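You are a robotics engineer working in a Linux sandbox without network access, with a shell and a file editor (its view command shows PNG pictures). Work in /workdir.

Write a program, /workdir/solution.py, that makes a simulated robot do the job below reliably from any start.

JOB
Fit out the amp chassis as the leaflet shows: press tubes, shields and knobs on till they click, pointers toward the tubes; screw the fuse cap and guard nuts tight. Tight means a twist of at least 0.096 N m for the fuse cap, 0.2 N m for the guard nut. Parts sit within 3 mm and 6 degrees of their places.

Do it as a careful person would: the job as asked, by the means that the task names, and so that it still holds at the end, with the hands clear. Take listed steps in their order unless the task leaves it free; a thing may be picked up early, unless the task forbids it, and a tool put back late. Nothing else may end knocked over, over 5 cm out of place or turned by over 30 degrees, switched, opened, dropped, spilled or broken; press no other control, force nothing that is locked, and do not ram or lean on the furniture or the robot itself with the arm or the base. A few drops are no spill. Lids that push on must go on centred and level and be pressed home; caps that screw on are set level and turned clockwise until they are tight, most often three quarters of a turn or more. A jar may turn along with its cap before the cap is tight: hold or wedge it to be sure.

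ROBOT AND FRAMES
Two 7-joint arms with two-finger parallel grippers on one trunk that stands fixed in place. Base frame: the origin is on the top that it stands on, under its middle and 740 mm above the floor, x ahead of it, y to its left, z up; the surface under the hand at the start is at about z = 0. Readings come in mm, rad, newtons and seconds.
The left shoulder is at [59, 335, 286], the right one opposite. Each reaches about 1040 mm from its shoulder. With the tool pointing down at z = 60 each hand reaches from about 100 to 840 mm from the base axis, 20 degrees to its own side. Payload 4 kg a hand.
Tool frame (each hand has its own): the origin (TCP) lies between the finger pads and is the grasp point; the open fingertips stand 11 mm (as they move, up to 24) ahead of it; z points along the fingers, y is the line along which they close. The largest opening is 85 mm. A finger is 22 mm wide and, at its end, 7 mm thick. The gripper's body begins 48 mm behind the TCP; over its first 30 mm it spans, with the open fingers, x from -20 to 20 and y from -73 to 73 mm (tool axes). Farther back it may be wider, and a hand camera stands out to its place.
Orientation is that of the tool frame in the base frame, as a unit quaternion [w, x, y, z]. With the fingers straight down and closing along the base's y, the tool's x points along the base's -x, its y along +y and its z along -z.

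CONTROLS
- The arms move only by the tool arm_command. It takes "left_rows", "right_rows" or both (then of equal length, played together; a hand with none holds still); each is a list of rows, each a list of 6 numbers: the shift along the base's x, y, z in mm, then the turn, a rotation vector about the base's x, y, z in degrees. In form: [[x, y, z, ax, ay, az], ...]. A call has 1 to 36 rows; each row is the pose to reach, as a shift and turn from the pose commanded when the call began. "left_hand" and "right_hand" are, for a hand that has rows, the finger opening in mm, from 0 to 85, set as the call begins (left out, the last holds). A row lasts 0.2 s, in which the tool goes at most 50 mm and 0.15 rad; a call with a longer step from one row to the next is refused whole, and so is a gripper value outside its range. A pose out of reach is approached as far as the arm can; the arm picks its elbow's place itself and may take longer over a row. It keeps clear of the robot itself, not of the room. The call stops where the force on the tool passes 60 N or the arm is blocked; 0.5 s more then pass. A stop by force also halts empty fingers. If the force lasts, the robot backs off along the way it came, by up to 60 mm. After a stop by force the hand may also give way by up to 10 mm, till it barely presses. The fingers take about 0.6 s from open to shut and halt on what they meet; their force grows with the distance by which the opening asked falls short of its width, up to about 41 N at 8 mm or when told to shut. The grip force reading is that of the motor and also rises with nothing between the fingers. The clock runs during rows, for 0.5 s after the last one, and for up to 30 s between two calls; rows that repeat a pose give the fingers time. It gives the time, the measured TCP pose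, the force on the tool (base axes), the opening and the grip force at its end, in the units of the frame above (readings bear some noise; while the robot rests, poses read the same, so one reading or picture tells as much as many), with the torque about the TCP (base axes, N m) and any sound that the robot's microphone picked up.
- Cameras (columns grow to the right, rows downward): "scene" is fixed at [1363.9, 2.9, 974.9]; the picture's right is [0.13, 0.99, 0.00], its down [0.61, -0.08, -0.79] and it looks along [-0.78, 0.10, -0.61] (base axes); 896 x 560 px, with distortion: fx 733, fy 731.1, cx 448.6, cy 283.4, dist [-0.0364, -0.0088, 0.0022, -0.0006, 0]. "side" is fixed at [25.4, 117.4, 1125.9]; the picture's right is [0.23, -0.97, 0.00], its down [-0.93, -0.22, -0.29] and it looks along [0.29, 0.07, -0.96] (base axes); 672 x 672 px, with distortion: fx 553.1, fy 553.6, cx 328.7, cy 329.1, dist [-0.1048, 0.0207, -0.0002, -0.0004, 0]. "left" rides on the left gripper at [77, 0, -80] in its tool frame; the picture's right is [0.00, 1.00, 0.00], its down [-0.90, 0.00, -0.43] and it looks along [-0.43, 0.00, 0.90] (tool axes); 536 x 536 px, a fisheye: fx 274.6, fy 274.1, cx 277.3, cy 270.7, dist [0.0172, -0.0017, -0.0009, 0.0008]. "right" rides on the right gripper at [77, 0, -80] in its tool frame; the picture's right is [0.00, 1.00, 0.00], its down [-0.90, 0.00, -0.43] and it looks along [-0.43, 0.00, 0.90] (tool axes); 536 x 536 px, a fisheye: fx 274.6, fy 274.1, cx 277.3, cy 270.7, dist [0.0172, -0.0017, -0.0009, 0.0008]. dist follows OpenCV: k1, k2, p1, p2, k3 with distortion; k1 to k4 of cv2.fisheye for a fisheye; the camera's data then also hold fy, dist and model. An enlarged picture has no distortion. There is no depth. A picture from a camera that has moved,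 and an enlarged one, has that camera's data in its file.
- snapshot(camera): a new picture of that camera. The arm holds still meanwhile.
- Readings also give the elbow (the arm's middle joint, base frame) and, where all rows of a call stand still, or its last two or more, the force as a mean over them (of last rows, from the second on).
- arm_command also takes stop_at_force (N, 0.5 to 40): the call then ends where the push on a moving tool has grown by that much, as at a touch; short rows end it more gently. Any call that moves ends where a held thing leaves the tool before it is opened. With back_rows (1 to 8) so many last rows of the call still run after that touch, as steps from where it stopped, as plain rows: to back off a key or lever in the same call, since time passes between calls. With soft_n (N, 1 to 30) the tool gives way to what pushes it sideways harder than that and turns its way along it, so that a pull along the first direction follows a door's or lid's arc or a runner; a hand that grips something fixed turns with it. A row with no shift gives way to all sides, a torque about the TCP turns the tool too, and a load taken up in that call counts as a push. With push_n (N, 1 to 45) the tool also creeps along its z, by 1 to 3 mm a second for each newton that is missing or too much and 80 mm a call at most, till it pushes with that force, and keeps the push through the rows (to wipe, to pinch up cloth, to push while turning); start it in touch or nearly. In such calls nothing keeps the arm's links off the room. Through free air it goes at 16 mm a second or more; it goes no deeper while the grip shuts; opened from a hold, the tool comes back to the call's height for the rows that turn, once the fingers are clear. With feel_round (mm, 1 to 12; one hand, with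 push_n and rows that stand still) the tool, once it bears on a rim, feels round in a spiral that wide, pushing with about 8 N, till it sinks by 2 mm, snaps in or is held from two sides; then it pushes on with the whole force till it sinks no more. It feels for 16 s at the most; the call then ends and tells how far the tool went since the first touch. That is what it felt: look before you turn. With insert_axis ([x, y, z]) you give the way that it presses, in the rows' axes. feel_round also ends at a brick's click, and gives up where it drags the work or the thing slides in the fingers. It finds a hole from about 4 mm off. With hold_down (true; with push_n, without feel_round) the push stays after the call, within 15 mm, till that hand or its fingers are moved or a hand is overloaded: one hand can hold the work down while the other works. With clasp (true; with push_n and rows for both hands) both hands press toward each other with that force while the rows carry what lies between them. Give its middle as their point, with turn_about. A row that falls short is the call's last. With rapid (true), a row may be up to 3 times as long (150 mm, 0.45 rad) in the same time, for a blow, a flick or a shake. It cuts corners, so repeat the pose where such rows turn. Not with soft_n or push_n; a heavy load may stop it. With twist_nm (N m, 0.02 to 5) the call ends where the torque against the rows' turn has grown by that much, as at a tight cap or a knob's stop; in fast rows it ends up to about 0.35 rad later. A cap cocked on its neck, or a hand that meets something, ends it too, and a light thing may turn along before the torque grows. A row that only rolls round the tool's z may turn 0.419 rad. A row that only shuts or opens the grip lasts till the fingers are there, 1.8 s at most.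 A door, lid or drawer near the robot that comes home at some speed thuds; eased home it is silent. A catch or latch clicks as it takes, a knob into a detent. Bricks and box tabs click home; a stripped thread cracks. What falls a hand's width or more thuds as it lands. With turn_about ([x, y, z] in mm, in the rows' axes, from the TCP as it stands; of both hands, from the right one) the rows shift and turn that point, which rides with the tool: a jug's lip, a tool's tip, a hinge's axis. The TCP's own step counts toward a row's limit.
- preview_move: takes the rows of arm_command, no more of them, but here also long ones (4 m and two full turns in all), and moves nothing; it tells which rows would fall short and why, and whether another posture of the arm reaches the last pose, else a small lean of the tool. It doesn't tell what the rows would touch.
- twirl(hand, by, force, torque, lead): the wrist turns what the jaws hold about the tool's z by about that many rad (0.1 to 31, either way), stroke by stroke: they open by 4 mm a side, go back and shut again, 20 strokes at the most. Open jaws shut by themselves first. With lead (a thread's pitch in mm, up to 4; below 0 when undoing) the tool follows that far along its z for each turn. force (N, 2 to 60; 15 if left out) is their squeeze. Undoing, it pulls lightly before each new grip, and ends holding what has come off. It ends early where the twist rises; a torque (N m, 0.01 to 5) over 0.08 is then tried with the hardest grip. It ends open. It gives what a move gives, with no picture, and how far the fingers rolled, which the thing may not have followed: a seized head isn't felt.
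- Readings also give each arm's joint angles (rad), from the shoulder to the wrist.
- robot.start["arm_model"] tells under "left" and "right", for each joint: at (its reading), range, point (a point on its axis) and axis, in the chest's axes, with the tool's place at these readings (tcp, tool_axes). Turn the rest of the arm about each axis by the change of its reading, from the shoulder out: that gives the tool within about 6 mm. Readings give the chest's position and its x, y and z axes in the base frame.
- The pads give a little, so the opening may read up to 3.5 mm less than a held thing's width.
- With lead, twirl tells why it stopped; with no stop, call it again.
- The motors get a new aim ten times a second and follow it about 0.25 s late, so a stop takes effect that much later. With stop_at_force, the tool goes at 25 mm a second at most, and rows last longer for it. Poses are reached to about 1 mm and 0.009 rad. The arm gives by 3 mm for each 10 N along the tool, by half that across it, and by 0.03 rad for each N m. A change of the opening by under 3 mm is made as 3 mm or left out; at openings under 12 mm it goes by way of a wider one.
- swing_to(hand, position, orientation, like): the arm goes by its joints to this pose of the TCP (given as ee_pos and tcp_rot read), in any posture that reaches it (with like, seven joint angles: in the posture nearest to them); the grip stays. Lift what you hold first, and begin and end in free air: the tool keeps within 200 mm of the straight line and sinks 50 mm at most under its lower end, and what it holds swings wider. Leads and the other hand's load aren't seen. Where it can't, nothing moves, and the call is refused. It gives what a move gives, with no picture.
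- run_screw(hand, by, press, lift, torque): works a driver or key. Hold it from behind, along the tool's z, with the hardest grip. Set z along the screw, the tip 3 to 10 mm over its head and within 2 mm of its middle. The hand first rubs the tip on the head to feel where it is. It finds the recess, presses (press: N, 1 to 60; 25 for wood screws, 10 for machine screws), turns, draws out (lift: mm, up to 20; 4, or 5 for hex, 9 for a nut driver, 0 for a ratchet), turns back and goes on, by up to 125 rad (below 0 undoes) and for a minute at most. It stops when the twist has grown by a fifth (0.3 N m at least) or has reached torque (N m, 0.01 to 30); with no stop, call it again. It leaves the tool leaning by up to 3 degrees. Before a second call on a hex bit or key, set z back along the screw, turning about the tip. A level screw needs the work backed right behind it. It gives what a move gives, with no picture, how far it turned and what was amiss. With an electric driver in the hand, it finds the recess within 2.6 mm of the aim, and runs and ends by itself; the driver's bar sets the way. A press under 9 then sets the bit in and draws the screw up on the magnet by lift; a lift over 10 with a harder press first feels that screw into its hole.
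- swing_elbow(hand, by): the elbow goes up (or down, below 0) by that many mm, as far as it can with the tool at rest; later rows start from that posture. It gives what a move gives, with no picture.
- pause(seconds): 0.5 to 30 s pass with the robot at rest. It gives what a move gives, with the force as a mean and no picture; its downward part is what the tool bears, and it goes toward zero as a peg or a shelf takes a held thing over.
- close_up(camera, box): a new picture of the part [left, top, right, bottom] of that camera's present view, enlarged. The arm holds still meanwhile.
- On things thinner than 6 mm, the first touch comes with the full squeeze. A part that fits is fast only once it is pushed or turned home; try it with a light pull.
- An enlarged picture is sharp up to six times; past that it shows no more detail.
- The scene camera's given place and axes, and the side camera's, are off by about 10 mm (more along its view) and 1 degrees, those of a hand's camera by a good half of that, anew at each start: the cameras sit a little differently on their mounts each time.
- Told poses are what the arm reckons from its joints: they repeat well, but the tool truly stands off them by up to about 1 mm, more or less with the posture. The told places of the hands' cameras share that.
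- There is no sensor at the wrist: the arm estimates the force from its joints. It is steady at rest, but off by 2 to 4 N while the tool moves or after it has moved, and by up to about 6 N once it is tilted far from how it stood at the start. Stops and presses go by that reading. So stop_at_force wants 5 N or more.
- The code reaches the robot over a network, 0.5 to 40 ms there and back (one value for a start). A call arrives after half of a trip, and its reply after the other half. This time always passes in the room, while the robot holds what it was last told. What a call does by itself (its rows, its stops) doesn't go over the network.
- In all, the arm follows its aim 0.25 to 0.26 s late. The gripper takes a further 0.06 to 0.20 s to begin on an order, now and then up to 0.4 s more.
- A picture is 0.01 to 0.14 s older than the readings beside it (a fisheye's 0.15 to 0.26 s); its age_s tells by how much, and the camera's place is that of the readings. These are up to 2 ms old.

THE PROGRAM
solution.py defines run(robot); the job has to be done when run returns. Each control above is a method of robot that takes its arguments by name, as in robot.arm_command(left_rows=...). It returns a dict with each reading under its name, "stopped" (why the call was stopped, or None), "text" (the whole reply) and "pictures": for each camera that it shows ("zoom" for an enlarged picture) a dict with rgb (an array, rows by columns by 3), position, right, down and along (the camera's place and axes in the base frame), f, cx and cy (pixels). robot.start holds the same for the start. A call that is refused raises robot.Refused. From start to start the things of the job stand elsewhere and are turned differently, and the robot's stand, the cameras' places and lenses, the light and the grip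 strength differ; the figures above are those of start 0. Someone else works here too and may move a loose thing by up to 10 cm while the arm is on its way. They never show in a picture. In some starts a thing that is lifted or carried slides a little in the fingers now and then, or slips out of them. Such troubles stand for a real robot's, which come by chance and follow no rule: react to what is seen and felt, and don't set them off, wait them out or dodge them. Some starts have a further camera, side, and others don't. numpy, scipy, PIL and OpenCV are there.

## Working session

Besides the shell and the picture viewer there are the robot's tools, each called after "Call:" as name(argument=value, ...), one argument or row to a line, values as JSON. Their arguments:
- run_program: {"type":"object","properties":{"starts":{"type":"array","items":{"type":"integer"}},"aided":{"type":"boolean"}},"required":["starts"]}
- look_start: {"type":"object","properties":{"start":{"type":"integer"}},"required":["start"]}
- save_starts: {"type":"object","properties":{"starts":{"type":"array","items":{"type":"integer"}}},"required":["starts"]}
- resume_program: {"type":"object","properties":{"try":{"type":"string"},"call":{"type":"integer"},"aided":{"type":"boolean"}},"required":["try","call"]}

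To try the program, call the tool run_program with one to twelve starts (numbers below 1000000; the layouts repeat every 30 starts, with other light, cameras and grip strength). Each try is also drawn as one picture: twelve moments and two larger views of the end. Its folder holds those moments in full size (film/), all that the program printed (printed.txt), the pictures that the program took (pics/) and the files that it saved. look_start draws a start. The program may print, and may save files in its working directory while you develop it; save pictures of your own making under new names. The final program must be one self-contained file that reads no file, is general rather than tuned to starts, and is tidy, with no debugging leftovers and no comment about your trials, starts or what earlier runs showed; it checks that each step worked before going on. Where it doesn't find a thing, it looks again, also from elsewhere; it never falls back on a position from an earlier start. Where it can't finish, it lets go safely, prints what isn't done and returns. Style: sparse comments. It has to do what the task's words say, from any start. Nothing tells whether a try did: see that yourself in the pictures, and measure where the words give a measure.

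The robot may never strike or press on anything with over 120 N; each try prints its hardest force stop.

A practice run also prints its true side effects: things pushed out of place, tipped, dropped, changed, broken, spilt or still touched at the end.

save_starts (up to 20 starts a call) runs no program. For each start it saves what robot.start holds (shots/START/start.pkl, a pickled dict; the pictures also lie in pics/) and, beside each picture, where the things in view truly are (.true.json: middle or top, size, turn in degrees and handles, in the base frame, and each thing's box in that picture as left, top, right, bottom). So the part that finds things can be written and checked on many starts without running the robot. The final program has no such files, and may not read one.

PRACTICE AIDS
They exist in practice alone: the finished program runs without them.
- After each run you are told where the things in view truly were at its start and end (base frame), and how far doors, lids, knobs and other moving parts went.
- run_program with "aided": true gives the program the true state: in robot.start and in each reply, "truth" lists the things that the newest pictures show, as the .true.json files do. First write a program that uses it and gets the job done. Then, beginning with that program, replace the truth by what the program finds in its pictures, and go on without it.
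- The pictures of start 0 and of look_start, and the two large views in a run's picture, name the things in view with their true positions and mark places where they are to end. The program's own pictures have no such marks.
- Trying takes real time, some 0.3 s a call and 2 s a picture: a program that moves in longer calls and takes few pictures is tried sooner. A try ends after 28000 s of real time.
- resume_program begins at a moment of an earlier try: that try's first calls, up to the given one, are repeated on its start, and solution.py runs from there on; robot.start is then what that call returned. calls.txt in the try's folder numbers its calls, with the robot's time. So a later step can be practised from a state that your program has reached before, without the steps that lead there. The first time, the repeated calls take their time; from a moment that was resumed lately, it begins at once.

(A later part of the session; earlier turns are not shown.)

Call:
run_program(
  starts=[1,2,4,5],
  aided=true,
)

```text
start 1: the program ran to its end; ended at 1035 s after 489 calls; force stops 0; side effects: none; picture: runs/015_start1/film.png
truly, at the start (base frame, mm): amp chassis middle [325.0, -80.0, 66.0], turned -90.0 degrees; tube guard middle [365.0, -482.0, 66.0], turned 0.0 degrees; fuse middle [395.0, -355.0, 24.0], turned -90.0 degrees; rectifier tube middle [392.0, 265.0, 62.0], turned -90.0 degrees; power tube middle [538.0, 304.0, 16.0], turned -33.0 degrees; power tube middle [392.0, 200.0, 57.0], turned -90.0 degrees; guard nut middle [496.0, -363.0, 15.0], turned -104.0 degrees; guard nut middle [515.0, -409.0, 12.0], turned -56.0 degrees; preamp tube middle [325.0, 330.0, 47.0], turned -90.0 degrees; preamp tube middle [421.0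, 382.0, 10.0], turned 82.0 degrees; preamp tube middle [269.0, 146.0, 10.0], turned -104.0 degrees; tube shield middle [271.0, 336.0, 24.0], turned -19.0 degrees; tube shield middle [165.0, 271.0, 16.0], turned -19.0 degrees; tube shield middle [180.0, 205.0, 16.0], turned -87.0 degrees; fuse cap middle [444.0, -303.0, 12.0], turned -179.0 degrees; pointer knob middle [239.0, -345.0, 19.0], turned 66.0 degrees
truly, at the end (base frame, mm): amp chassis middle [325.0, -80.0, 66.0], turned -90.0 degrees; tube guard middle [383.0, -17.0, 112.0], turned 90.0 degrees; fuse middle [395.0, -355.0, 24.0], turned -90.0 degrees; rectifier tube middle [383.0, -70.0, 107.0], turned -135.0 degrees; power tube middle [383.0, 34.0, 102.0], turned 37.0 degrees; power tube middle [383.0, -18.0, 102.0], turned -120.0 degrees; guard nut middle [491.0, 219.0, 7.0], turned 2.0 degrees; guard nut middle [383.0, 104.0, 69.0], turned -32.0 degrees; preamp tube middle [325.0, 330.0, 47.0], turned -90.0 degrees; preamp tube middle [421.0, 382.0, 10.0], turned 82.0 degrees; preamp tube middle [269.0, 146.0, 10.0], turned -104.0 degrees; tube shield middle [273.0, 335.0, 24.0], turned -18.0 degrees; tube shield middle [165.0, 271.0, 16.0], turned -19.0 degrees; tube shield middle [180.0, 205.0, 16.0], turned -87.0 degrees; fuse cap middle [470.0, -381.0, 20.0], turned -96.0 degrees; pointer knob middle [239.0, -345.0, 19.0], turned 66.0 degrees
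Not done: guard nut, guard nut, preamp tube, preamp tube, preamp tube, shield, shield, shield, fuse, fuse cap, knob, knob, knob 1035.1

start 2: the program ran to its end; ended at 222 s after 95 calls; force stops 0; side effects: none; picture: runs/015_start2/film.png
truly, at the start (base frame, mm): amp chassis middle [275.0, 70.0, 66.0], turned -90.0 degrees; tube guard middle [315.0, -332.0, 66.0], turned 0.0 degrees; fuse middle [345.0, -205.0, 24.0], turned -90.0 degrees; rectifier tube middle [418.0, 345.0, 17.0], turned -5.0 degrees; power tube middle [268.0, 565.0, 26.0], turned 0.0 degrees; power tube middle [342.0, 350.0, 57.0], turned -90.0 degrees; guard nut middle [455.0, -241.0, 15.0], turned -171.0 degrees; guard nut middle [354.0, -268.0, 15.0], turned 132.0 degrees; preamp tube middle [443.0, 504.0, 10.0], turned -134.0 degrees; preamp tube middle [343.0, 528.0, 10.0], turned 84.0 degrees; preamp tube middle [408.0, 410.0, 10.0], turned -24.0 degrees; tube shield middle [21.0, 520.0, 16.0], turned 161.0 degrees; tube shield middle [38.0, 451.0, 16.0], turned 158.0 degrees; tube shield middle [184.0, 301.0, 16.0], turned -91.0 degrees; fuse cap middle [345.0, -153.0, 12.0], turned -175.0 degrees; pointer knob middle [124.0, -164.0, 11.0], turned 24.0 degrees
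truly, at the end (base frame, mm): amp chassis middle [275.0, 70.0, 66.0], turned -90.0 degrees; tube guard middle [315.0, -332.0, 66.0], turned 0.0 degrees; fuse middle [345.0, -205.0, 24.0], turned -90.0 degrees; rectifier tube middle [418.0, 345.0, 17.0], turned -5.0 degrees; power tube middle [268.0, 565.0, 26.0], turned 0.0 degrees; power tube middle [342.0, 350.0, 57.0], turned -90.0 degrees; guard nut middle [455.0, -241.0, 15.0], turned -171.0 degrees; guard nut middle [354.0, -268.0, 15.0], turned 132.0 degrees; preamp tube middle [443.0, 504.0, 10.0], turned -134.0 degrees; preamp tube middle [343.0, 528.0, 10.0], turned 84.0 degrees; preamp tube middle [408.0, 410.0, 10.0], turned -24.0 degrees; tube shield middle [21.0, 520.0, 16.0], turned 161.0 degrees; tube shield middle [38.0, 451.0, 16.0], turned 158.0 degrees; tube shield middle [184.0, 301.0, 16.0], turned -91.0 degrees; fuse cap middle [345.0, -153.0, 12.0], turned -175.0 degrees; pointer knob middle [124.0, -164.0, 11.0], turned 24.0 degrees
solution.py", line 2169, in run
    try: _run(robot)
         ~~~~^^^^^^^
  File "solution.py", line 1463, in run
    cell.survey()
    ~~~~~~~~~~~^^
  File "solution.py", line 2156, in w
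    r=f(*a,**k)
  File "solution.py", line 1196, in survey
    self.fixed[kind] = fit(find_flat(kind, views), views, FLAT, reaches=(20, 12, 8, 5, 4))
                       ~~~^^^^^^^^^^^^^^^^^^^^^^^^^^^^^^^^^^^^^^^^^^^^^^^^^^^^^^^^^^^^^^^^
  File "solution.py", line 506, in fit
    middle, blocks = thing.middle, []
                     ^^^^^^^^^^^^
AttributeError: 'NoneType' object has no attribute 'middle'

start 4: the program ran to its end; ended at 277 s after 123 calls; force stops 0; side effects: amp power0 is still touched; picture: runs/015_start4/film.png
truly, at the start (base frame, mm): amp chassis middle [325.0, -180.0, 66.0], turned -90.0 degrees; tube guard middle [365.0, -582.0, 66.0], turned 0.0 degrees; fuse middle [395.0, -455.0, 24.0], turned -90.0 degrees; rectifier tube middle [392.0, 165.0, 62.0], turned -90.0 degrees; power tube middle [392.0, 230.0, 57.0], turned -90.0 degrees; power tube middle [524.0, 99.0, 16.0], turned -168.0 degrees; guard nut middle [525.0, -451.0, 7.0], turned 139.0 degrees; guard nut middle [460.0, -512.0, 15.0], turned -90.0 degrees; preamp tube middle [385.0, 283.0, 10.0], turned 91.0 degrees; preamp tube middle [486.0, 267.0, 10.0], turned -160.0 degrees; preamp tube middle [461.0, 165.0, 10.0], turned -17.0 degrees; tube shield middle [42.0, 227.0, 16.0], turned -86.0 degrees; tube shield middle [109.0, 132.0, 16.0], turned 131.0 degrees; tube shield middle [220.0, 97.0, 24.0], turned 7.0 degrees; fuse cap middle [445.0, -435.0, 20.0], turned 67.0 degrees; pointer knob middle [232.0, -429.0, 19.0], turned 57.0 degrees
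truly, at the end (base frame, mm): amp chassis middle [325.0, -180.0, 66.0], turned -90.0 degrees; tube guard middle [365.0, -582.0, 66.0], turned 0.0 degrees; fuse middle [395.0, -455.0, 24.0], turned -90.0 degrees; rectifier tube middle [392.0, 165.0, 62.0], turned -90.0 degrees; power tube middle [392.0, 229.0, 486.0], turned -90.0 degrees; power tube middle [524.0, 99.0, 16.0], turned -168.0 degrees; guard nut middle [525.0, -451.0, 7.0], turned 139.0 degrees; guard nut middle [460.0, -512.0, 15.0], turned -90.0 degrees; preamp tube middle [385.0, 283.0, 10.0], turned 91.0 degrees; preamp tube middle [486.0, 267.0, 10.0], turned -160.0 degrees; preamp tube middle [461.0, 165.0, 10.0], turned -17.0 degrees; tube shield middle [42.0, 227.0, 16.0], turned -86.0 degrees; tube shield middle [109.0, 132.0, 16.0], turned 131.0 degrees; tube shield middle [231.0, 98.0, 24.0], turned 8.0 degrees; fuse cap middle [445.0, -435.0, 20.0], turned 67.0 degrees; pointer knob middle [232.0, -429.0, 19.0], turned 57.0 degrees
Not done: power tube, power tube, rectifier, guard, guard nut, guard nut, preamp tube, preamp tube, preamp tube, shield, shield, shield, fuse, fuse cap, knob, knob, knob 276.8

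start 5: the program ran to its end; ended at 209 s after 89 calls; force stops 0; side effects: none; picture: runs/015_start5/film.png
truly, at the start (base frame, mm): amp chassis middle [329.0, 13.0, 66.0], turned -91.0 degrees; tube guard middle [374.0, -390.0, 66.0], turned 0.0 degrees; fuse middle [405.0, -263.0, 24.0], turned -90.0 degrees; rectifier tube middle [398.0, 362.0, 62.0], turned -91.0 degrees; power tube middle [432.0, 473.0, 24.0], turned -153.0 degrees; power tube middle [397.0, 297.0, 57.0], turned -91.0 degrees; guard nut middle [502.0, -322.0, 15.0], turned 159.0 degrees; guard nut middle [450.0, -338.0, 15.0], turned -67.0 degrees; preamp tube middle [285.0, 260.0, 17.0], turned -153.0 degrees; preamp tube middle [518.0, 293.0, 10.0], turned -35.0 degrees; preamp tube middle [330.0, 299.0, 47.0], turned -91.0 degrees; tube shield middle [288.0, 441.0, 24.0], turned 171.0 degrees; tube shield middle [241.0, 372.0, 24.0], turned -52.0 degrees; tube shield middle [230.0, 267.0, 24.0], turned 154.0 degrees; fuse cap middle [423.0, -292.0, 20.0], turned 175.0 degrees; pointer knob middle [244.0, -304.0, 19.0], turned -72.0 degrees
truly, at the end (base frame, mm): amp chassis middle [329.0, 13.0, 66.0], turned -91.0 degrees; tube guard middle [374.0, -390.0, 66.0], turned 0.0 degrees; fuse middle [405.0, -263.0, 24.0], turned -90.0 degrees; rectifier tube middle [398.0, 362.0, 62.0], turned -91.0 degrees; power tube middle [432.0, 473.0, 24.0], turned -153.0 degrees; power tube middle [397.0, 297.0, 57.0], turned -91.0 degrees; guard nut middle [502.0, -322.0, 15.0], turned 159.0 degrees; guard nut middle [450.0, -338.0, 15.0], turned -67.0 degrees; preamp tube middle [285.0, 260.0, 17.0], turned -153.0 degrees; preamp tube middle [518.0, 293.0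, 10.0], turned -35.0 degrees; preamp tube middle [330.0, 299.0, 47.0], turned -91.0 degrees; tube shield middle [288.0, 441.0, 24.0], turned 171.0 degrees; tube shield middle [241.0, 372.0, 24.0], turned -52.0 degrees; tube shield middle [230.0, 267.0, 24.0], turned 154.0 degrees; fuse cap middle [423.0, -292.0, 20.0], turned 175.0 degrees; pointer knob middle [244.0, -304.0, 19.0], turned -72.0 degrees
solution.py", line 2169, in run
    try: _run(robot)
         ~~~~^^^^^^^
  File "solution.py", line 1463, in run
    cell.survey()
    ~~~~~~~~~~~^^
  File "solution.py", line 2156, in w
    r=f(*a,**k)
  File "solution.py", line 1196, in survey
    self.fixed[kind] = fit(find_flat(kind, views), views, FLAT, reaches=(20, 12, 8, 5, 4))
                       ~~~^^^^^^^^^^^^^^^^^^^^^^^^^^^^^^^^^^^^^^^^^^^^^^^^^^^^^^^^^^^^^^^^
  File "solution.py", line 506, in fit
    middle, blocks = thing.middle, []
                     ^^^^^^^^^^^^
AttributeError: 'NoneType' object has no attribute 'middle'
```

```bash
cd /workdir && cut -c1-230 runs/015_start1/log.txt | grep -v "pic " | head -220
```

```text
1 2    swing l look make_way [395.5 465.3 327.3] F [ 0.9 -0.5 -1.2] Mz-0.02 w85.1  
2 5    swing l look make_way [724.8 581.7 519.1] F [ 0.4  0.9 -0.3] Mz-0.16 w85.1  
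3 8    swing l look make_way [595.1 795.5 887.5] F [-0.1  0.5 -1.3] Mz-0.08 w85.1  
4 11    swing l look make_way [824.6 394.8 716.8] F [ 1.1  0.  -1. ] Mz-0.14 w85.1  
5 13    swing l look make_way [710.4 -77.4 564.2] F [ 2.4  2.4 -0.3] Mz-0.47 w85.1  
6 17    swing l look make_way [594.  715.  493.4] F [-1.6 -0.2  0.5] Mz-0.17 w85.1  
7 21    swing l look make_way [131.4 687.2 402.8] F [ 0.4  0.7 -1.8] Mz-0.01 w85.1  
8 22    swing r survey look [ 341.2 -110.   320.3] F [ 0.6 -0.3  0.3] Mz0.06 w85.1  
10 27    swing r survey look [223.9  73.3 306.4] F [ 1.8 -0.9 -0.5] Mz-0.05 w85.1  
12 31    swing r survey look [303.  131.4 323.9] F [-0.1 -1.7 -0.8] Mz-0.03 w85.1  
14 34    swing r calibrate look [342.3  41.  213.8] F [0.2 0.6 1.7] Mz-0.04 w85.1  
16 37    swing r calibrate look [318.5 -86.8 214.5] F [0.  0.6 0.8] Mz-0.02 w85.1  
18 44    swing r calibrate look [310.9  24.5 213.9] F [ 0.3 -0.6 -0.7] Mz0.04 w85.1  
20 48    swing r calibrate look [ 278.9 -148.4  218.2] F [1.5 0.1 0. ] Mz0.05 w85.1  
22 50    swing r calibrate look [358.3 -27.6 209.9] F [-0.6 -1.2  0.2] Mz0.02 w85.1  
24 53    swing r calibrate look [246.3 -78.8 214.6] F [ 1.9  0.  -3.1] Mz0.02 w85.1  
26 59    swing r calibrate look [374.   30.9 213.9] F [ 0.6 -0.1  0.6] Mz-0.06 w85.1  
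28 66    swing r calibrate look [ 260.4 -184.   214.2] F [-0.4  0.3 -2.6] Mz0.08 w85.1  
30 68    swing r sweep look [ 178.2 -166.5  293.8] F [ 0.6 -0.1 -1.6] Mz-0.08 w85.1  
32 74    swing r sweep look [ 429.8 -161.1  275.4] F [-1.1 -0.4 -0.6] Mz-0.13 w85.1  
34 77    swing r sweep look [ 434.8 -353.5  377.9] F [-0.4 -0.1 -2. ] Mz0.00 w85.1  
35 78    swing r sweep look [ 435.  -353.6  317.4] F [-0.6 -1.6 -0.7] Mz0.13 w85.1  
37 81    swing r sweep look [ 415.4 -487.3  274.6] F [ 0.8 -0.6 -1. ] Mz0.09 w85.1  
39 84    swing r sweep look [ 412.8 -659.2  274.9] F [ 0.9  0.8 -1.2] Mz0.09 w85.1  
41 88    swing r sweep look [ 221.1 -579.4  275.4] F [ 1.  -2.2 -0.6] Mz0.14 w85.1  
43 91    swing r sweep look [  69.8 -506.7  275.2] F [ 1.9 -1.2 -0.1] Mz0.02 w85.1  
45 99    swing r sweep look [ 336.1 -305.6  275. ] F [-0.8 -1.2  0.6] Mz0.04 w85.1  
47 103    swing r sweep look [ 115.  -205.7  318.1] F [ 1.6 -0.5 -0.7] Mz0.07 w85.1  
49 108    swing r sweep look [ 427.5 -331.1  275. ] F [-0.9  0.1  0.5] Mz0.01 w85.1  
51 117    swing r look make_way [ 132.1 -687.6  403.4] F [-0.4 -1.  -0.7] Mz0.07 w85.1  
52 122    swing l calibrate look [449.7 420.9 377.7] F [ 1.4 -0.3 -0.6] Mz0.07 w85.1  
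53 126    swing l calibrate look [314.6 -24.5 344.3] F [-0.4  0.  -1. ] Mz0.02 w85.1  
54 128    swing l calibrate look [314.7 -24.3 214. ] F [ 0.1  1.5 -1.7] Mz0.02 w85.1  
56 131    swing l calibrate look [249.2 -79.1 214.4] F [ 1.5 -0.2 -2.3] Mz-0.01 w85.1  
58 136    swing l calibrate look [321.2  37.4 214.2] F [ 0.3  1.7 -1. ] Mz0.06 w85.1  
60 142    swing l calibrate look [ 251.5 -176.9  214.4] F [-1.1 -0.1 -1.2] Mz-0.03 w85.1  
62 147    swing l calibrate look [ 450.5 -418.4  457.2] F [ 1.4  2.3 -2. ] Mz-0.29 w85.1  
63 152    swing l calibrate look [361.3   3.2 274.3] F [-1.6  1.4 -2.1] Mz0.03 w85.1  
64 153    swing l calibrate look [361.2   2.9 213.5] F [-2.5  0.4 -1.8] Mz0.13 w85.1  
66 155    swing l calibrate look [ 314.6 -100.8  213.4] F [ 1.2 -1.  -0.4] Mz-0.01 w85.1  
68 159    swing l calibrate look [364.   41.9 214.2] F [ 0.2  1.6 -2.1] Mz0.08 w85.1  
70 165    swing l calibrate look [ 275.3 -142.3  218.7] F [ 1.1  1.5 -2. ] Mz0.09 w85.1  
72 167    swing l sweep look [178.3 -46.3 294. ] F [-0.4  0.8 -1.9] Mz0.04 w85.1  
74 170    swing l sweep look [367.9 -75.7 293.4] F [-0.4 -0.7 -1.1] Mz0.09 w85.1  
76 173    swing l sweep look [515.5  79.5 342.1] F [-0.2  0.6 -0.6] Mz0.07 w85.1  
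78 178    swing l sweep look [416.2 328.2 335.1] F [-0.6  2.3 -1.9] Mz-0.01 w85.1  
79 179    swing l sweep look [415.9 327.8 275.1] F [ 0.3  0.8 -1.2] Mz0.08 w85.1  
81 183    swing l sweep look [413.5 499.9 275. ] F [-0.3  0.3 -1.9] Mz0.11 w85.1  
83 185    swing l sweep look [230.4 462.7 274.6] F [ 0.1  0.8 -1.3] Mz0.10 w85.1  
85 189    swing l sweep look [ 95.8 468.1 275.3] F [-0.2 -0.1 -1.4] Mz0.07 w85.1  
87 197    swing l sweep look [230.2 208.1 274.6] F [-0.1  0.7 -0.8] Mz-0.05 w85.1  
89 201    swing l sweep look [ 51.6 170.1 275. ] F [-0.4  0.6 -2.2] Mz-0.02 w85.1  
91 207    swing l sweep look [360.7 188.6 290.2] F [ 0.5  0.9 -0.6] Mz0.12 w85.1  
92 207 == survey [325.4 -79.5] 0.023576347215934313 [array([-1. ,  1.4, -0.5]), array([0. , 0. , 0.5])] 
     guard nut [ 496.  -361.4   14.6] t0.0 err[ 0.   1.6 -0.4] dt0.0 s0.67 
     preamp tube [421.3 383.4  10.4] t90.0 err[0.3 1.4 0.4] dt-1.0 s0.66 
     shield [271.2 337.3  23.9] t90.0 err[ 0.2  1.3 -0.1] dt0.0 s0.65 
     power tube [392.6 201.7  57. ] t0.0 err[0.6 1.7 0. ] dt0.0 s0.65 
     preamp tube [268.9 146.8  10.4] t90.0 err[-0.1  0.8  0.4] dt1.0 s0.64 
     rectifier [392.4 266.8  61.8] t0.0 err[ 0.4  1.8 -0.2] dt0.0 s0.60 
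     power tube [539.3 306.1  16.2] t93.4 err[1.3 2.1 0.2] dt0.4 s0.58 
     shield [165.1 272.   15.9] t90.0 err[ 0.1  1.  -0.1] dt0.0 s0.58 
     shield [180.7 206.3  15.9] t90.0 err[ 0.7  1.3 -0.1] dt-0.0 s0.56 
     preamp tube [325.4 331.4  47. ] t0.0 err[ 0.4  1.4 -0. ] dt0.0 s0.54 
     knob [ 238.2 -343.    18.6] t0.0 err[-0.8  2.  -0.4] dt0.0 dyaw-0.6 s0.48 
     fuse cap [ 444.3 -301.8   12.1] t90.0 err[0.3 1.2 0.1] dt0.0 s0.46 
     knob [ 328.  -379.7   18.6] t0.0 s0.44 
     knob [ 221.1 -399.5   18.6] t0.0 s0.42 
     guard nut [ 514.9 -407.5   11.1] t53.3 err[-0.1  1.5 -0.9] dt0.3 s0.41 
     fuse [ 395.  -353.8   24. ] t0.0 err[ 0.   1.2 -0. ] dt0.0 s0.37 
     guard [ 365.5 -481.1   66. ] t0.6 err[0.5 0.9 0. ] dt0.6 dyaw0.0 s0.30
92 207 == install power tube (58, 62)
93 214    swing l inspect look [426.6 238.9 156.6] F [-0.5  1.3  1. ] Mz0.18 w85.1  cpu6
95 217    swing l inspect look [383.1 197.6 168.9] F [ 0.6  1.2 -0.1] Mz0.05 w85.1  
97 222    swing l inspect look [398.3 193.3 168.1] F [ 0.1  1.2 -2. ] Mz0.04 w85.1  
98 222 == closer power tube [392.6 201.7  57. ] -> [392.1 200.7  57. ] t0.0 err[0.1 0.7 0. ] dt0.0 s0.72
98 222 == pick left slant0 w29.5 open43.5 tilt0 cost0.2 hold [ 0.   0.  59.8]
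99 226    arm_c l pick grip [398.3 193.3 168.2] F [ 0.1  1.2 -2.1] Mz0.03 w43.5  
100 227    swing l install pick [392.5 200.6 190. ] F [-1.   0.7 -1.5] Mz0.11 w43.5  
101 228    swing l install pick [391.7 200.8 129.7] F [ 0.8 -0.1  0.1] Mz0.16 w43.5  
103 229    arm_c l pick through [393.6 200.1 115.1] F [-0.4 -0.9 -0.7] Mz0.23 w43.5  
104 233    arm_c l pick through [390.9 201.6  69.5] F [-0.9  0.3 -1.6] Mz0.10 w43.5  
105 234    arm_c l pick through [392.2 200.8  69.6] F [-1.5  0.7 -2. ] Mz0.15 w43.5  
106 236    arm_c l pick grip [392.8 200.4  70.6] F [-1.4  1.2  0.7] Mz0.07 w28.8  
107 239    arm_c l pick through [392.4 200.6 139.9] F [-2.3  0.6 -1.2] Mz0.13 w28.8 | [392.3 200.6 127.3] t0.1 err[0.3 0.6 1.3] dt0.1 
108 241    swing l insert bring [393.2 200.  200.2] F [ 0.   1.8 -1.6] Mz0.01 w28.8 | [393.1 200.  187.6] t0.2 err[1.1 0.  0.6] dt0.2 
109 243    swing l insert bring [383.5 -18.2 143. ] F [-1.6  0.8 -2.3] Mz0.11 w28.8 | [383.5 -18.1 130.4] t0.2 err[0.5 0.9 1.4] dt0.2 
110 244    arm_c l settle through [384.3 -16.4 144.4] F [-1.3  0.7 -3.6] Mz0.08 w28.8 | [384.1 -16.3 131.8] t0.5 err[1.1 0.7 0.8] dt-0.5 
111 244    arm_c l settle through [382.  -18.2 143.2] F [-1.2  0.8 -2.9] Mz0.05 w28.8 | [382.  -18.1 130.6] t0.2 err[ 0.  -0.1  0.6] dt0.2 
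113 248    arm_c l sink through [383.  -18.  117.2] F [-0.9  1.2 -1.1] Mz0.11 w28.8 stopped in row 15 (left hand): the force on the tool changed by as much as was asked; the commanded pose now lies on the row's line, as far along 
114 249    arm_c l sink through [383.3 -18.2 117.1] F [-1.5  2.2  4.1] Mz0.11 w28.8 | [383.3 -18.1 104.5] t0.2 err[0.3 0.9 1.5] dt0.2 
115 250    arm_c l fasten press [383.3 -18.1 117. ] F [-1.2  1.8  5.6] Mz0.12 w28.8 | [383.3 -18.  104.4] t0.3 err[ 0.3 -0.   1.4] dt0.3 
116 251    arm_c l fasten press [383.4 -17.6 115.9] F [-2.8  3.5  8.6] Mz0.12 w28.8 heard: snap | [383.4 -17.5 103.3] t0.2 err[0.4 0.5 1.3] dt0.2 
117 252    arm_c l fasten press [383.4 -17.7 115.9] F [-1.9  4.2  6.3] Mz0.12 w28.8 | [383.4 -17.6 103.3] t0.2 err[0.4 0.4 1.3] dt0.2 
118 253    arm_c l let_go grip [383.3 -17.6 115.8] F [-1.3  1.2 -1.7] Mz0.16 w38.4  
119 255    arm_c l let_go through [383.1 -19.1 172.5] F [-0.5  2.2 -1.7] Mz0.06 w38.4  
120 255 == install power tube (58, 114)
121 256    swing l inspect look [382.5 -20.1 232.5] F [-1.7  1.9 -2.1] Mz0.06 w38.4  
122 259    swing l inspect look [540.6 295.6 127.4] F [-0.7  0.7 -0.8] Mz0.10 w38.4  
124 263    swing l inspect look [549.9 308.1 127.7] F [-0.6  1.1 -3. ] Mz0.18 w38.4  
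126 267    swing l inspect look [540.2 316.3 128. ] F [-1.1  2.  -1.7] Mz0.06 w38.4  
127 267 == closer power tube [539.3 306.1  16.2] -> [539.  304.5  16.2] t93.4 err[1.  0.5 0.2] dt0.4 s0.63
127 267 == pick left slant60 w29.5 open43.5 tilt33 cost2.2 hold [46.8  0.  43.8]
128 270    arm_c l pick grip [540.3 316.2 127.9] F [-1.   1.9 -1.9] Mz0.06 w43.2  
129 273    swing l install pick [527.5 256.6 139.6] F [-0.2  0.5 -0.8] Mz-0.06 w43.2  
130 274    swing l install pick [527.4 257.   79.3] F [-0.9  1.   0.3] Mz-0.14 w43.2  
132 275    arm_c l pick through [528.  264.9  68. ] F [-1.4  0.6 -0.8] Mz-0.12 w43.2  
133 279    arm_c l pick through [534.3 289.6  29.6] F [-0.6  0.5 -1.8] Mz0.08 w43.2  
134 280    arm_c l pick through [534.2 287.9  29.8] F [-0.1  1.2 -1.5] Mz0.09 w43.2  
135 281    arm_c l pick grip [534.2 287.8  29.9] F [-0.1  0.9 -1.1] Mz0.11 w28.8  
136 284    arm_c l pick through [534.5 288.1 100.6] F [-1.7  0.9 -2.4] Mz-0.11 w28.8 | [539.  304.9  87. ] t93.3 err[ 0.   0.9 -0. ] dt0.3 
137 291    swing l insert bring [409.2  36.1 441. ] F [ 0.2  1.9 -2.7] Mz0.30 w28.8 | [400.   25.4 424. ] t2.1 err[1.  0.4 0. ] dt1.1 
138 293    swing l insert bring [393.7  44.6 207.5] F [-0.7  1.4 -2.8] Mz0.38 w28.8 | [383.4  34.3 190.9] t0.1 err[ 0.4  0.3 -0.1] dt-0.9 
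139 295    swing l insert bring [394.1  45.  147.1] F [-0.9  0.5 -3.3] Mz0.35 w28.8 | [383.8  34.7 130.5] t0.1 err[ 0.8  0.7 -0.5] dt-0.9 
140 295    arm_c l settle through [394.1  44.9 147.8] F [-1.5  0.3 -2.8] Mz0.40 w28.8 | [383.8  34.6 131.2] t0.4 err[ 0.8  0.6 -0.8] dt-0.6 
141 296    arm_c l settle through [393.6  44.1 148. ] F [-0.8  1.  -3.4] Mz0.39 w28.8 | [383.3  33.8 131.4] t0.1 err[ 0.3  0.8 -0.6] dt-0.9 
143 300    arm_c l sink through [393.8  44.6 119.8] F [0.3 2.4 1.8] Mz0.28 w28.8 | [383.6  34.2 103.2] t0.1 err[ 0.6  0.2 -0.8] dt-0.9 
144 301    arm_c l sink through [393.7  44.7 119.7] F [1.5 3.2 5.8] Mz0.26 w28.8 | [383.5  34.3 103.1] t0.2 err[0.5 0.3 0.1] dt-0.8 
145 302    arm_c l fasten press [393.9  44.5 119.6] F [0.5 4.4 8.3] Mz0.26 w28.8 | [383.7  34.1 103. ] t0.1 err[0.7 0.1 0. ] dt-0.9 
146 303    arm_c l fasten press [394.   44.6 119.5] F [ 0.9  4.7 10. ] Mz0.19 w28.8 | [383.7  34.2 102.9] t0.1 err[ 0.7  0.2 -0.1] dt-0.9 
147 304    arm_c l fasten press [394.   44.5 119.5] F [ 0.7  4.7 10.2] Mz0.21 w28.8 | [383.7  34.1 103. ] t0.3 err[ 0.7  0.1 -0. ] dt-0.7 
148 304    arm_c l fasten press [393.8  44.6 119.5] F [ 1.7  5.2 12.3] Mz0.26 w28.8 | [383.5  34.2 103. ] t0.1 err[ 0.5  0.2 -0. ] dt-0.9 
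149 305    arm_c l fasten press [393.9  44.5 119.4] F [ 1.   6.8 14.3] Mz0.27 w28.8 | [383.6  34.1 102.9] t0.3 err[ 0.6  1.1 -0.1] dt-0.7 
150 306    arm_c l fasten press [393.8  44.6 119.3] F [ 1.8  6.  16.1] Mz0.25 w28.8 | [383.5  34.2 102.8] t0.2 err[ 0.5  0.2 -0.2] dt-0.8 
151 307    arm_c l fasten press [393.8  44.6 119.3] F [ 1.6  6.  16.1] Mz0.26 w28.8 | [383.5  34.2 102.8] t0.2 err[ 0.5  0.2 -0.2] dt-0.8 
152 308    arm_c l fasten press [393.8  44.4 119.3] F [ 1.5  8.5 18.5] Mz0.26 w28.8 | [383.5  34.  102.8] t0.3 err[ 0.5  1.  -0.2] dt-0.7 
153 309    arm_c l fasten press [394.1  44.4 119.1] F [ 2.3  7.6 20.7] Mz0.25 w28.8 | [383.8  34.  102.6] t0.3 err[ 0.8  1.  -0.4] dt0.3 
154 310    arm_c l fasten press [393.6  45.2 118.4] F [ 2.4  8.8 21.3] Mz0.24 w28.8 heard: snap | [383.3  34.7 101.9] t0.4 err[ 0.3  0.7 -0.1] dt0.4 
155 311    arm_c l fasten press [393.6  45.2 118.4] F [ 1.8  8.2 15.1] Mz0.20 w28.8 | [383.3  34.7 101.9] t0.4 err[ 0.3  0.7 -0.1] dt0.4 
156 312    arm_c l let_go grip [393.6  45.3 118.3] F [ 0.3  1.7 -2.4] Mz0.28 w37.8  
157 314    arm_c l let_go through [428.6  80.8 139.7] F [-0.4  1.1 -2.1] Mz0.27 w37.8  
158 314 == install rectifier (58, 10)
159 317    swing l inspect look [401.3 273.  173.4] F [-0.8 -0.4 -1.1] Mz0.14 w37.8  
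161 321    swing l inspect look [398.5 257.5 173.5] F [-1.5  0.6 -0.8] Mz0.05 w37.8  
163 324    swing l inspect look [386.1 258.  173.6] F [-0.1 -0.5 -1.3] Mz0.18 w37.8  
164 324 == closer rectifier [392.6 266.6  61.8] -> [392.4 266.2  61.8] t0.0 err[ 0.4  1.2 -0.2] dt0.0 s0.69
164 324 == pick left slant0 w37.6 open51.6 tilt0 cost0.5 hold [ 0.  0. 66.]
165 328    arm_c l pick grip [386.2 257.9 173.5] F [-0.1 -0.5 -1.3] Mz0.19 w51.5  
166 331    swing l install pick [393.  266.1 196.1] F [ 0.6  1.3 -1.3] Mz0.06 w51.5  
167 332    swing l install pick [393. 266. 136.] F [-0.7  1.9 -1.4] Mz0.15 w51.5  
169 333    arm_c l pick through [392.1 265.9 121.6] F [ 1.1  2.  -2.1] Mz0.10 w51.5  
170 336    arm_c l pick through [392.2 267.   76. ] F [-0.3  1.5 -2.1] Mz0.09 w51.5  
171 337    arm_c l pick through [392.  265.3  76.3] F [-1.1  1.5 -2.7] Mz0.10 w51.5  
172 339    arm_c l pick grip [392.  265.2  76.4] F [-1.1  1.5 -2.6] Mz0.07 w34.9  
173 342    arm_c l pick through [392.1 265.9 146.9] F [-0.2  1.9 -2.9] Mz0.12 w34.9 | [391.8 266.5 132.4] t0.3 err[-0.2  0.5  0.4] dt0.3 
174 345    swing l insert bring [383.2 -70.6 280. ] F [-0.2  0.  -2.3] Mz0.01 w34.9 | [383.4 -69.9 265.5] t0.0 err[-0.6  1.1  0.5] dt-1.0 
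175 347    swing l insert bring [383.3 -70.5 149.8] F [ 0.2  2.2 -1.8] Mz0.10 w34.9 | [383.5 -69.8 135.3] t0.2 err[-0.5  1.2  0.3] dt-0.8 
176 348    arm_c l settle through [383.5 -70.6 150.2] F [ 0.3  2.2 -1.8] Mz0.09 w34.9 | [383.7 -69.9 135.7] t0.0 err[-0.3  1.1  0.7] dt-1.0 
177 348    arm_c l settle through [383.5 -69.3 150.1] F [ 0.1  1.9 -2.2] Mz0.06 w34.9 | [383.7 -68.6 135.6] t0.0 err[-0.3  1.4  0.6] dt-1.0 
179 352    arm_c l sink through [383.3 -69.7 122.9] F [ 0.7  1.6 -0.5] Mz0.13 w34.9 stopped in row 16 (left hand): the force on the tool changed by as much as was asked; the commanded pose now lies on the row's line, as far along 
180 353    arm_c l sink through [383.4 -70.  122.7] F [-0.4  2.7  4.4] Mz0.13 w34.9 | [383.6 -69.3 108.2] t0.1 err[-0.4  0.7  0.2] dt0.1 
181 354    arm_c l fasten press [383.4 -70.2 122.7] F [-0.8  3.3  6.1] Mz0.13 w34.9 | [383.6 -69.5 108.2] t0.0 err[-0.4  1.5  0.2] dt0.0 
182 355    arm_c l fasten press [383.5 -70.1 122.7] F [-1.8  3.1  7.9] Mz0.13 w34.9 | [383.7 -69.4 108.2] t0.0 err[-0.3  0.6  0.2] dt-1.0 
183 356    arm_c l fasten press [383.3 -70.1 122.6] F [-0.6  3.4  9.5] Mz0.14 w34.9 | [383.5 -69.4 108.1] t0.2 err[-0.5  0.6  0.1] dt0.2 
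184 357    arm_c l fasten press [383.5 -70.1 122.6] F [-2.5  3.9 11.7] Mz0.13 w34.9 | [383.7 -69.4 108.1] t0.1 err[-0.3  0.6  0.1] dt0.1 
185 358    arm_c l fasten press [383.2 -70.1 122.6] F [-1.5  4.1 13.2] Mz0.13 w34.9 | [383.5 -69.5 108.1] t0.4 err[-0.5  1.5  0.1] dt0.4 
186 359    arm_c l fasten press [382.4 -69.6 121.6] F [-4.5  5.  15.1] Mz0.11 w34.6 heard: snap | [382.6 -69.  107.1] t0.2 err[-0.4  1.   0.1] dt0.2 
187 360    arm_c l fasten press [382.4 -69.7 121.6] F [-3.2  3.6  9.7] Mz0.00 w34.6 | [382.6 -69.1 107.1] t0.2 err[-0.4  0.9  0.1] dt0.2 
188 361    arm_c l let_go grip [382.3 -69.6 121.5] F [ 0.   1.5 -1.5] Mz0.11 w44.2  
189 363    arm_c l let_go through [383.1 -69.4 176. ] F [-0.3  2.  -2.2] Mz-0.08 w44.2  
190 363 == install guard (58, 62)
191 364    swing l look make_way [382.8 -70.  236.2] F [-1.5  0.7 -2.8] Mz0.03 w44.2  
192 367    swing l look make_way [694.  -11.6 423.6] F [ 3.   1.  -1.5] Mz-0.26 w44.2  
193 370    swing l look make_way [784.5 548.8 583.9] F [-1.3  2.7 -0.8] Mz-0.44 w44.2  
194 373    swing l look make_way [386.8 875.7 484.6] F [-1.3  0.9 -1.4] Mz-0.16 w44.2  
195 376    swing l look make_way [131.7 687.6 402.7] F [-0.9 -1.1 -1.3] Mz0.03 w44.2  
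196 386    swing r inspect look [ 372.  -543.4  262.4] F [-0.6 -1.1 -0.6] Mz0.03 w85.1  
198 388    swing r inspect look [ 345.8 -541.2  263.3] F [ 1.5  0.8 -2.5] Mz0.09 w85.1  
200 393    swing r inspect look [ 303.5 -481.1  263.2] F [ 0.6 -1.3 -2.1] Mz0.13 w85.1  
201 393 == closer guard [ 365.5 -481.1   66. ] -> [ 365.  -480.5   66.2] t0.2 err[0.  1.5 0.2] dt0.2 dyaw-0.0 s0.50
201 393 == pick right slant0 w46 open60 tilt0 cost1.5 hold [  0.    0.  111.8]
202 396    arm_c r pick grip [ 303.4 -481.1  263.2] F [ 0.6 -1.4 -2. ] Mz0.14 w60.5  
203 398    swing r install pick [ 364.9 -479.8  180.6] F [-0.7 -0.4 -1.1] Mz0.07 w60.5  
205 399    arm_c r pick through [ 366.  -480.6  165.9] F [0.6 0.  0.8] Mz0.07 w60.5  
206 403    arm_c r pick through [ 364.7 -480.8  120.1] F [ 0.5 -0.3  0.5] Mz0.01 w60.5  
207 404    arm_c r pick through [ 365.6 -479.8  121. ] F [-0.5 -0.5  0.4] Mz-0.01 w60.5  
208 404    arm_c r pick grip [ 365.3 -480.2  121.1] F [-0.4 -0.9 -0.2] Mz0.05 w46.4  
209 408    arm_c r pick through [ 365.4 -480.9  191.2] F [ 0.3  0.3 -4.7] Mz-0.16 w46.4 | [ 365.3 -481.   136.4] t0.3 err[0.3 1.  0.4] dt0.3 dyaw0.3 
210 409    swing r insert bring [ 364.5 -482.   252. ] F [ 0.3  0.7 -4.7] Mz-0.01 w46.4 | [ 364.4 -482.1  197.2] t0.3 err[0.4 0.9 0.2] dt0.3 dyaw0.3 
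211 413    swing r insert bring [382.9 -17.1 287.5] F [ 0.5 -1.8 -2.5] Mz0.05 w46.4 | [382.7 -17.3 232.7] t0.3 err[0.7 0.7 0.7] dt0.3 dyaw0.0 
212 414    arm_c r settle through [383.8 -17.1 286.9] F [ 0.7 -0.3 -2.8] Mz0.06 w46.4 | [383.9 -17.6 232.1] t0.2 err[-0.1  0.4  0.1] dt-0.8 dyaw0.0 
213 414    arm_c r settle through [383.8 -17.1 287.2] F [ 0.7 -0.2 -2.7] Mz0.07 w46.4 | [383.9 -17.6 232.4] t0.2 err[-0.1  0.4  0.4] dt-0.8 dyaw0.0 
215 422    arm_c r sink through [383.4 -16.9 166.9] F [ 0.5 -0.2 -2.2] Mz0.00 w46.4 stopped in row 33 (right hand): the force on the tool changed by as much as was asked; the commanded pose now lies on the row's line, as far along
216 423    arm_c r sink through [383.5 -16.8 166.9] F [ 0.2  0.  -3.1] Mz0.02 w46.4 stopped in row 2 (right hand): the force on the tool changed by as much as was asked; the commanded pose now lies on the row's line, as far along 
217 424    arm_c r let_go grip [383.5 -16.7 167. ] F [ 0.1 -0.4 -0.5] Mz0.04 w55.0  
218 426    arm_c r let_go through [383.8 -16.4 227.2] F [ 0.5 -0.4 -2.9] Mz-0.02 w55.0  
219 426 == install guard nut (58, 184)
220 429    swing r inspect look [ 490.9 -312.   245.2] F [ 1.3  0.3 -0.2] Mz-0.02 w55.0  
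221 430    swing r inspect look [ 490.4 -311.7  114.1] F [ 1.6 -0.7  1.5] Mz-0.07 w55.0  
223 434    swing r inspect look [ 489.1 -369.4  126.4] F [ 0.5 -1.  -2.3] Mz0.05 w55.0  
225 438    swing r inspect look [ 504.4 -367.9  126.1] F [-0.2 -0.6 -0.7] Mz-0.09 w55.0  
226 438 == closer guard nut [ 496.  -361.4   14.6] -> [ 496.6 -361.9   14.6] t0.0 err[ 0.6  1.1 -0.4] dt0.0 s0.77
226 438 == pick right slant0 w25 open39 tilt0 cost2.1 hold [ 0.   0.  31.6]
227 441    arm_c r pick grip [ 504.3 -367.9  126.2] F [-0.2 -0.6 -0.6] Mz-0.09 w39.0  
228 443    swing r install pick [ 496.  -361.6  100. ] F [ 0.6 -0.7 -1.4] Mz-0.04 w39.0  
230 444    arm_c r pick through [ 496.9 -361.7   83.9] F [-0.3 -1.4  0.7] Mz0.06 w39.0  
231 447    arm_c r pick through [ 496.4 -362.    40.2] F [-0.1  0.1  1.8] Mz0.07 w39.0  
232 448    arm_c r pick through [ 496.4 -362.    40.2] F [0.  0.  1.1] Mz0.09 w39.0  
233 450    arm_c r pick grip [ 496.4 -362.    40.2] F [-0.6 -0.2  3.6] Mz0.11 w25.0  
234 453    arm_c r pick through [ 496.5 -361.7  109.7] F [ 1.1 -0.4 -2.7] Mz0.01 w25.0 | [ 496.4 -361.6   84.1] t0.0 err[0.4 0.4 0.1] dt0.0 
235 455    swing r insert bring [ 495.5 -363.   240.4] F [ 0.9 -0.3 -1.6] Mz0.01 w25.0 | [ 495.4 -362.9  214.8] t0.0 err[ 0.4  1.1 -0.2] dt0.0 
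236 457    swing r insert bring [ 517.8 -254.7  244.2] F [ 0.9 -0.4 -1.3] Mz-0.07 w12.2 heard: thud stopped (right hand): the held thing left the tool; the commanded pose is now the measured one | [ 517.7 -254.8  218.6] t0.3 err[ 
236 457 !! the guard nut slipped out of the fingers
237 459    arm_c r recover through [ 517.6 -256.4  285.2] F [-0.4 -0.1 -2.9] Mz-0.05 w15.4  
238 460    swing r inspect look [ 528.7 -257.3  265.5] F [ 0.5 -0.6 -0.6] Mz0.06 w15.4  
240 465    swing r inspect look [ 495.2 -324.9  253.3] F [ 0.   0.2 -1. ] Mz0.00 w15.4  
242 475    swing r inspect look [ 468.6 -200.6  253.8] F [ 1.3  0.7 -1.1] Mz0.03 w15.4  
243 475 == install guard nut (58, 184)
244 479    swing r inspect look [ 508.1 -400.1  122. ] F [ 1.1  1.2 -0.8] Mz-0.10 w15.4  
246 483    swing r inspect look [ 520.5 -399.2  122.4] F [0.5 0.3 1.1] Mz-0.10 w15.4  
248 486    swing r inspect look [ 525.2 -409.8  122.3] F [-0.3  0.2 -0.7] Mz-0.07 w15.4  
249 486 == closer guard nut [ 515.4 -407.5   10.8] -> [ 515.2 -408.1    9.6] t50.2 err[ 0.2  0.9 -2.4] dt-2.8 s0.63
249 486 == pick right slant15 w25 open39 tilt35 cost4.3 hold [-2.8  0.  31.2]
250 489    arm_c r pick grip [ 525.3 -409.7  122.4] F [-0.3  0.2 -0.6] Mz-0.07 w39.0  
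251 491    swing r install pick [ 564.5 -402.6   78.4] F [-0.8 -0.3  2.8] Mz-0.06 w39.0  
253 492    arm_c r pick through [ 556.3 -402.7   66.6] F [ 0.6 -0.2  2.8] Mz-0.14 w39.0  
254 496    arm_c r pick through [ 530.6 -406.3   29. ] F [-0.2  0.2  3.7] Mz-0.05 w39.0  
255 497    arm_c r pick through [ 529.7 -405.7   28.9] F [ 0.3 -0.2  3.5] Mz-0.01 w39.0  
256 498    arm_c r pick grip [ 530.  -406.5   29.3] F [1.  0.5 3.2] Mz0.02 w25.3  
257 502    arm_c r pick through [ 529.8 -405.9   99.7] F [-0.4 -1.   0.4] Mz-0.18 w25.3 | [ 515.  -407.4   80.4] t50.1 err[ 0.   0.6 -1.6] dt-2.9 
```

```bash
cd /workdir && cut -c1-230 runs/015_start4/log.txt | grep -v "pic " | tail -75
```

```text
     shield [110.1 131.   15.9] t90.0 err[ 1.1 -1.  -0.1] dt0.0 s0.55 
     knob [ 176.5 -513.3   10.6] t0.0 s0.45 
     knob [ 351.  -446.    18.6] t0.0 s0.38 
     knob [ 232.5 -428.6   18.6] t0.0 err[ 0.5  0.4 -0.4] dt0.0 dyaw0.4 s0.33 
     guard [ 365.8 -581.9   64.9] t0.9 err[ 0.8  0.1 -1.1] dt0.9 dyaw-0.1 s0.33 
     fuse [ 396.1 -454.5   24. ] t0.0 err[ 1.1  0.5 -0. ] dt0.0 s0.28
88 209 == install power tube (58, 62)
89 225    swing r look make_way [ 132.2 -687.8  403.3] F [-0.3  1.6 -0.8] Mz0.02 w85.3  cpu6
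90 228    swing l inspect look [390.4 251.  166.9] F [-1.  -1.2  0. ] Mz-0.07 w85.3  
92 235    swing l inspect look [401.  235.9 168.6] F [-2.4 -0.9 -0.1] Mz-0.04 w85.3  
94 238    swing l inspect look [389.7 240.3 168.2] F [-1.2 -1.1 -0.3] Mz-0.09 w85.3  
95 238 == closer power tube [392.6 230.   57. ] -> [392.9 229.3  57. ] t0.0 err[ 0.9 -0.7 -0. ] dt0.0 s0.66
95 238 == pick left slant0 w29.5 open43.5 tilt0 cost1.2 hold [ 0.   0.  59.8]
96 242    arm_c l pick grip [389.7 240.3 168.1] F [-1.2 -1.1 -0.3] Mz-0.09 w43.9  
97 244    swing l install pick [393.1 229.  189.3] F [-1.3 -1.4 -0.8] Mz-0.02 w43.9  
98 246    swing l install pick [393.  229.9 129.8] F [ 0.5 -0.4  0. ] Mz-0.06 w43.9  
100 246    arm_c l pick through [393.3 228.6 114.2] F [-0.5 -1.3  0.8] Mz-0.01 w43.9  
101 250    arm_c l pick through [393.  229.7  70.3] F [-0.5 -0.7  0.5] Mz-0.10 w43.9  
102 251    arm_c l pick through [392.6 229.7  69.5] F [-1.5 -0.8 -0.8] Mz-0.23 w43.9  
103 252    arm_c l pick grip [392.8 229.5  70.4] F [-1.7 -0.5  2.7] Mz-0.14 w28.9  
104 255    arm_c l pick through [392.9 229.2 139.8] F [-0.9 -1.4 -0.9] Mz-0.12 w28.9 | [393.  228.8 127.3] t0.2 err[ 1.  -0.2  1.3] dt0.2 
104 255 REFUSED swing_to {'hand': 'left', 'position': [433.2846965784525, 74.50317625515653, 379.01634013700277], 'orientation': [np.float64(0.26334914767415246), np.float64(0.8063776533011889), np.float64(0.5287690799984984), np.
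104 255 !! swing_to was refused: it found no way there; nothing moved
105 258    arm_c l recover through [392.2 229.2 179.7] F [-1.6 -1.8 -1.5] Mz-0.26 w28.9 | [392.3 228.8 167.2] t0.1 err[ 1.3 -0.2  1.2] dt0.1 
105 258 == install power tube (58, 62)
105 258 REFUSED swing_to {'hand': 'left', 'position': [470.2790705692208, 179.691004203855, 337.9877740697255], 'orientation': [np.float64(0.2650218850520963), np.float64(0.5784029752529518), np.float64(0.7697570817282927), np.flo
105 258 !! swing_to was refused: it found no way there; nothing moved
106 260    arm_c l recover through [392.8 229.3 220.1] F [-1.4 -0.7 -1.6] Mz-0.17 w28.9 | [392.9 228.9 207.6] t0.1 err[ 0.9 -0.1  1.6] dt0.1 
106 260 == install power tube (58, 62)
106 260 REFUSED swing_to {'hand': 'left', 'position': [469.52083164986885, 184.94740060590217, 339.0212916339661], 'orientation': [np.float64(0.24904526408390756), np.float64(0.5778374418261629), np.float64(0.7744251302695819), np
106 260 !! swing_to was refused: it found no way there; nothing moved
107 262    arm_c l recover through [392.  229.4 259.5] F [-1.7 -0.3 -0.6] Mz-0.16 w28.9 | [392.1 229.  247. ] t0.1 err[1.1 0.  1. ] dt0.1 
107 262 == install power tube (58, 62)
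107 262 REFUSED swing_to {'hand': 'left', 'position': [519.7970234986037, 108.74161776684136, 127.74763590633235], 'orientation': [np.float64(0.09859436990808106), np.float64(0.5834039901544178), np.float64(0.802986704379283), np.
107 262 !! swing_to was refused: it found no way there; nothing moved
108 265    arm_c l recover through [392.3 229.5 300.5] F [-2.1 -0.9 -0.8] Mz-0.14 w28.9 | [392.4 229.1 288. ] t0.1 err[1.4 0.1 1. ] dt0.1 
108 265 == install power tube (58, 62)
108 265 REFUSED swing_to {'hand': 'left', 'position': [519.7970234986037, 108.74161776684136, 127.74763590633235], 'orientation': [np.float64(0.09859436990808106), np.float64(0.5834039901544178), np.float64(0.802986704379283), np.
108 265 !! swing_to was refused: it found no way there; nothing moved
109 267    arm_c l recover through [392.5 229.4 340.2] F [-0.3 -0.2 -0.8] Mz-0.10 w28.9 | [392.6 229.  327.7] t0.2 err[ 1.6 -0.   0.7] dt0.2 
109 267 == install power tube (58, 62)
109 267 REFUSED swing_to {'hand': 'left', 'position': [519.7970234986037, 108.74161776684136, 127.74763590633235], 'orientation': [np.float64(0.09859436990808106), np.float64(0.5834039901544178), np.float64(0.802986704379283), np.
109 267 !! swing_to was refused: it found no way there; nothing moved
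110 270    arm_c l recover through [392.3 229.2 380.4] F [-1.2 -1.2 -0.3] Mz-0.10 w28.9 | [392.4 228.8 367.9] t0.2 err[ 1.4 -0.2  0.9] dt0.2 
110 270 == install power tube (58, 62)
110 270 REFUSED swing_to {'hand': 'left', 'position': [519.7970234986037, 108.74161776684136, 127.74763590633235], 'orientation': [np.float64(0.09859436990808106), np.float64(0.5834039901544178), np.float64(0.802986704379283), np.
110 270 !! swing_to was refused: it found no way there; nothing moved
111 272    arm_c l recover through [392.5 229.7 419.9] F [-2.1 -0.7 -0.9] Mz-0.09 w28.9 | [392.6 229.3 407.4] t0.1 err[1.6 0.3 1.4] dt0.1 
111 272 == install power tube (58, 62)
111 272 REFUSED swing_to {'hand': 'left', 'position': [519.7970234986037, 108.74161776684136, 127.74763590633235], 'orientation': [np.float64(0.09859436990808106), np.float64(0.5834039901544178), np.float64(0.802986704379283), np.
111 272 !! swing_to was refused: it found no way there; nothing moved
112 274    arm_c l recover through [392.4 229.1 459.4] F [-1.6 -1.1 -2. ] Mz-0.01 w28.9 | [392.5 228.7 446.9] t0.1 err[ 1.5 -0.3  0.9] dt0.1 
112 274 == install power tube (58, 62)
112 274 REFUSED swing_to {'hand': 'left', 'position': [519.7970234986037, 108.74161776684136, 127.74763590633235], 'orientation': [np.float64(0.09859436990808106), np.float64(0.5834039901544178), np.float64(0.802986704379283), np.
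112 274 !! swing_to was refused: it found no way there; nothing moved
113 277    arm_c l recover through [392.6 229.2 499.6] F [-0.9 -1.3 -0.1] Mz-0.21 w28.9 | [392.7 228.8 487.1] t0.1 err[ 0.7 -0.2  1.1] dt0.1 
113 277 REFUSED swing_to {'hand': 'left', 'position': [130.96525389701404, 687.2879365870598, 402.8569109056333], 'orientation': [np.float64(2.7741710009100493e-17), np.float64(-0.707106781185992), np.float64(0.707106781187103), n
113 277 !! swing_to was refused: it found no way there; nothing moved
113 277 !! Not done: power tube, power tube, rectifier, guard, guard nut, guard nut, preamp tube, preamp tube, preamp tube, shield, shield, shield, fuse, fuse cap, knob, knob, knob
113 277 END amp chassis [325.0, -180.0, 66.0] 0 -90.0
113 277 END tube guard [365.0, -582.0, 66.0] 0 0.0
113 277 END fuse [395.0, -455.0, 24.0] 0 -90.0
113 277 END rectifier tube [392.0, 165.0, 62.0] 0 -90.0
113 277 END power tube [392.0, 229.0, 486.0] 0 -90.0
113 277 END power tube [524.0, 99.0, 16.0] 93 -168.0
113 277 END guard nut [525.0, -451.0, 7.0] 0 139.0
113 277 END guard nut [460.0, -512.0, 15.0] 0 -90.0
113 277 END preamp tube [385.0, 283.0, 10.0] 91 91.0
113 277 END preamp tube [486.0, 267.0, 10.0] 90 -160.0
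113 277 END preamp tube [461.0, 165.0, 10.0] 91 -17.0
113 277 END tube shield [42.0, 227.0, 16.0] 90 -86.0
113 277 END tube shield [109.0, 132.0, 16.0] 90 131.0
113 277 END tube shield [231.0, 98.0, 24.0] 90 8.0
113 277 END fuse cap [445.0, -435.0, 20.0] 0 67.0
113 277 END pointer knob [232.0, -429.0, 19.0] 0 57.0
```

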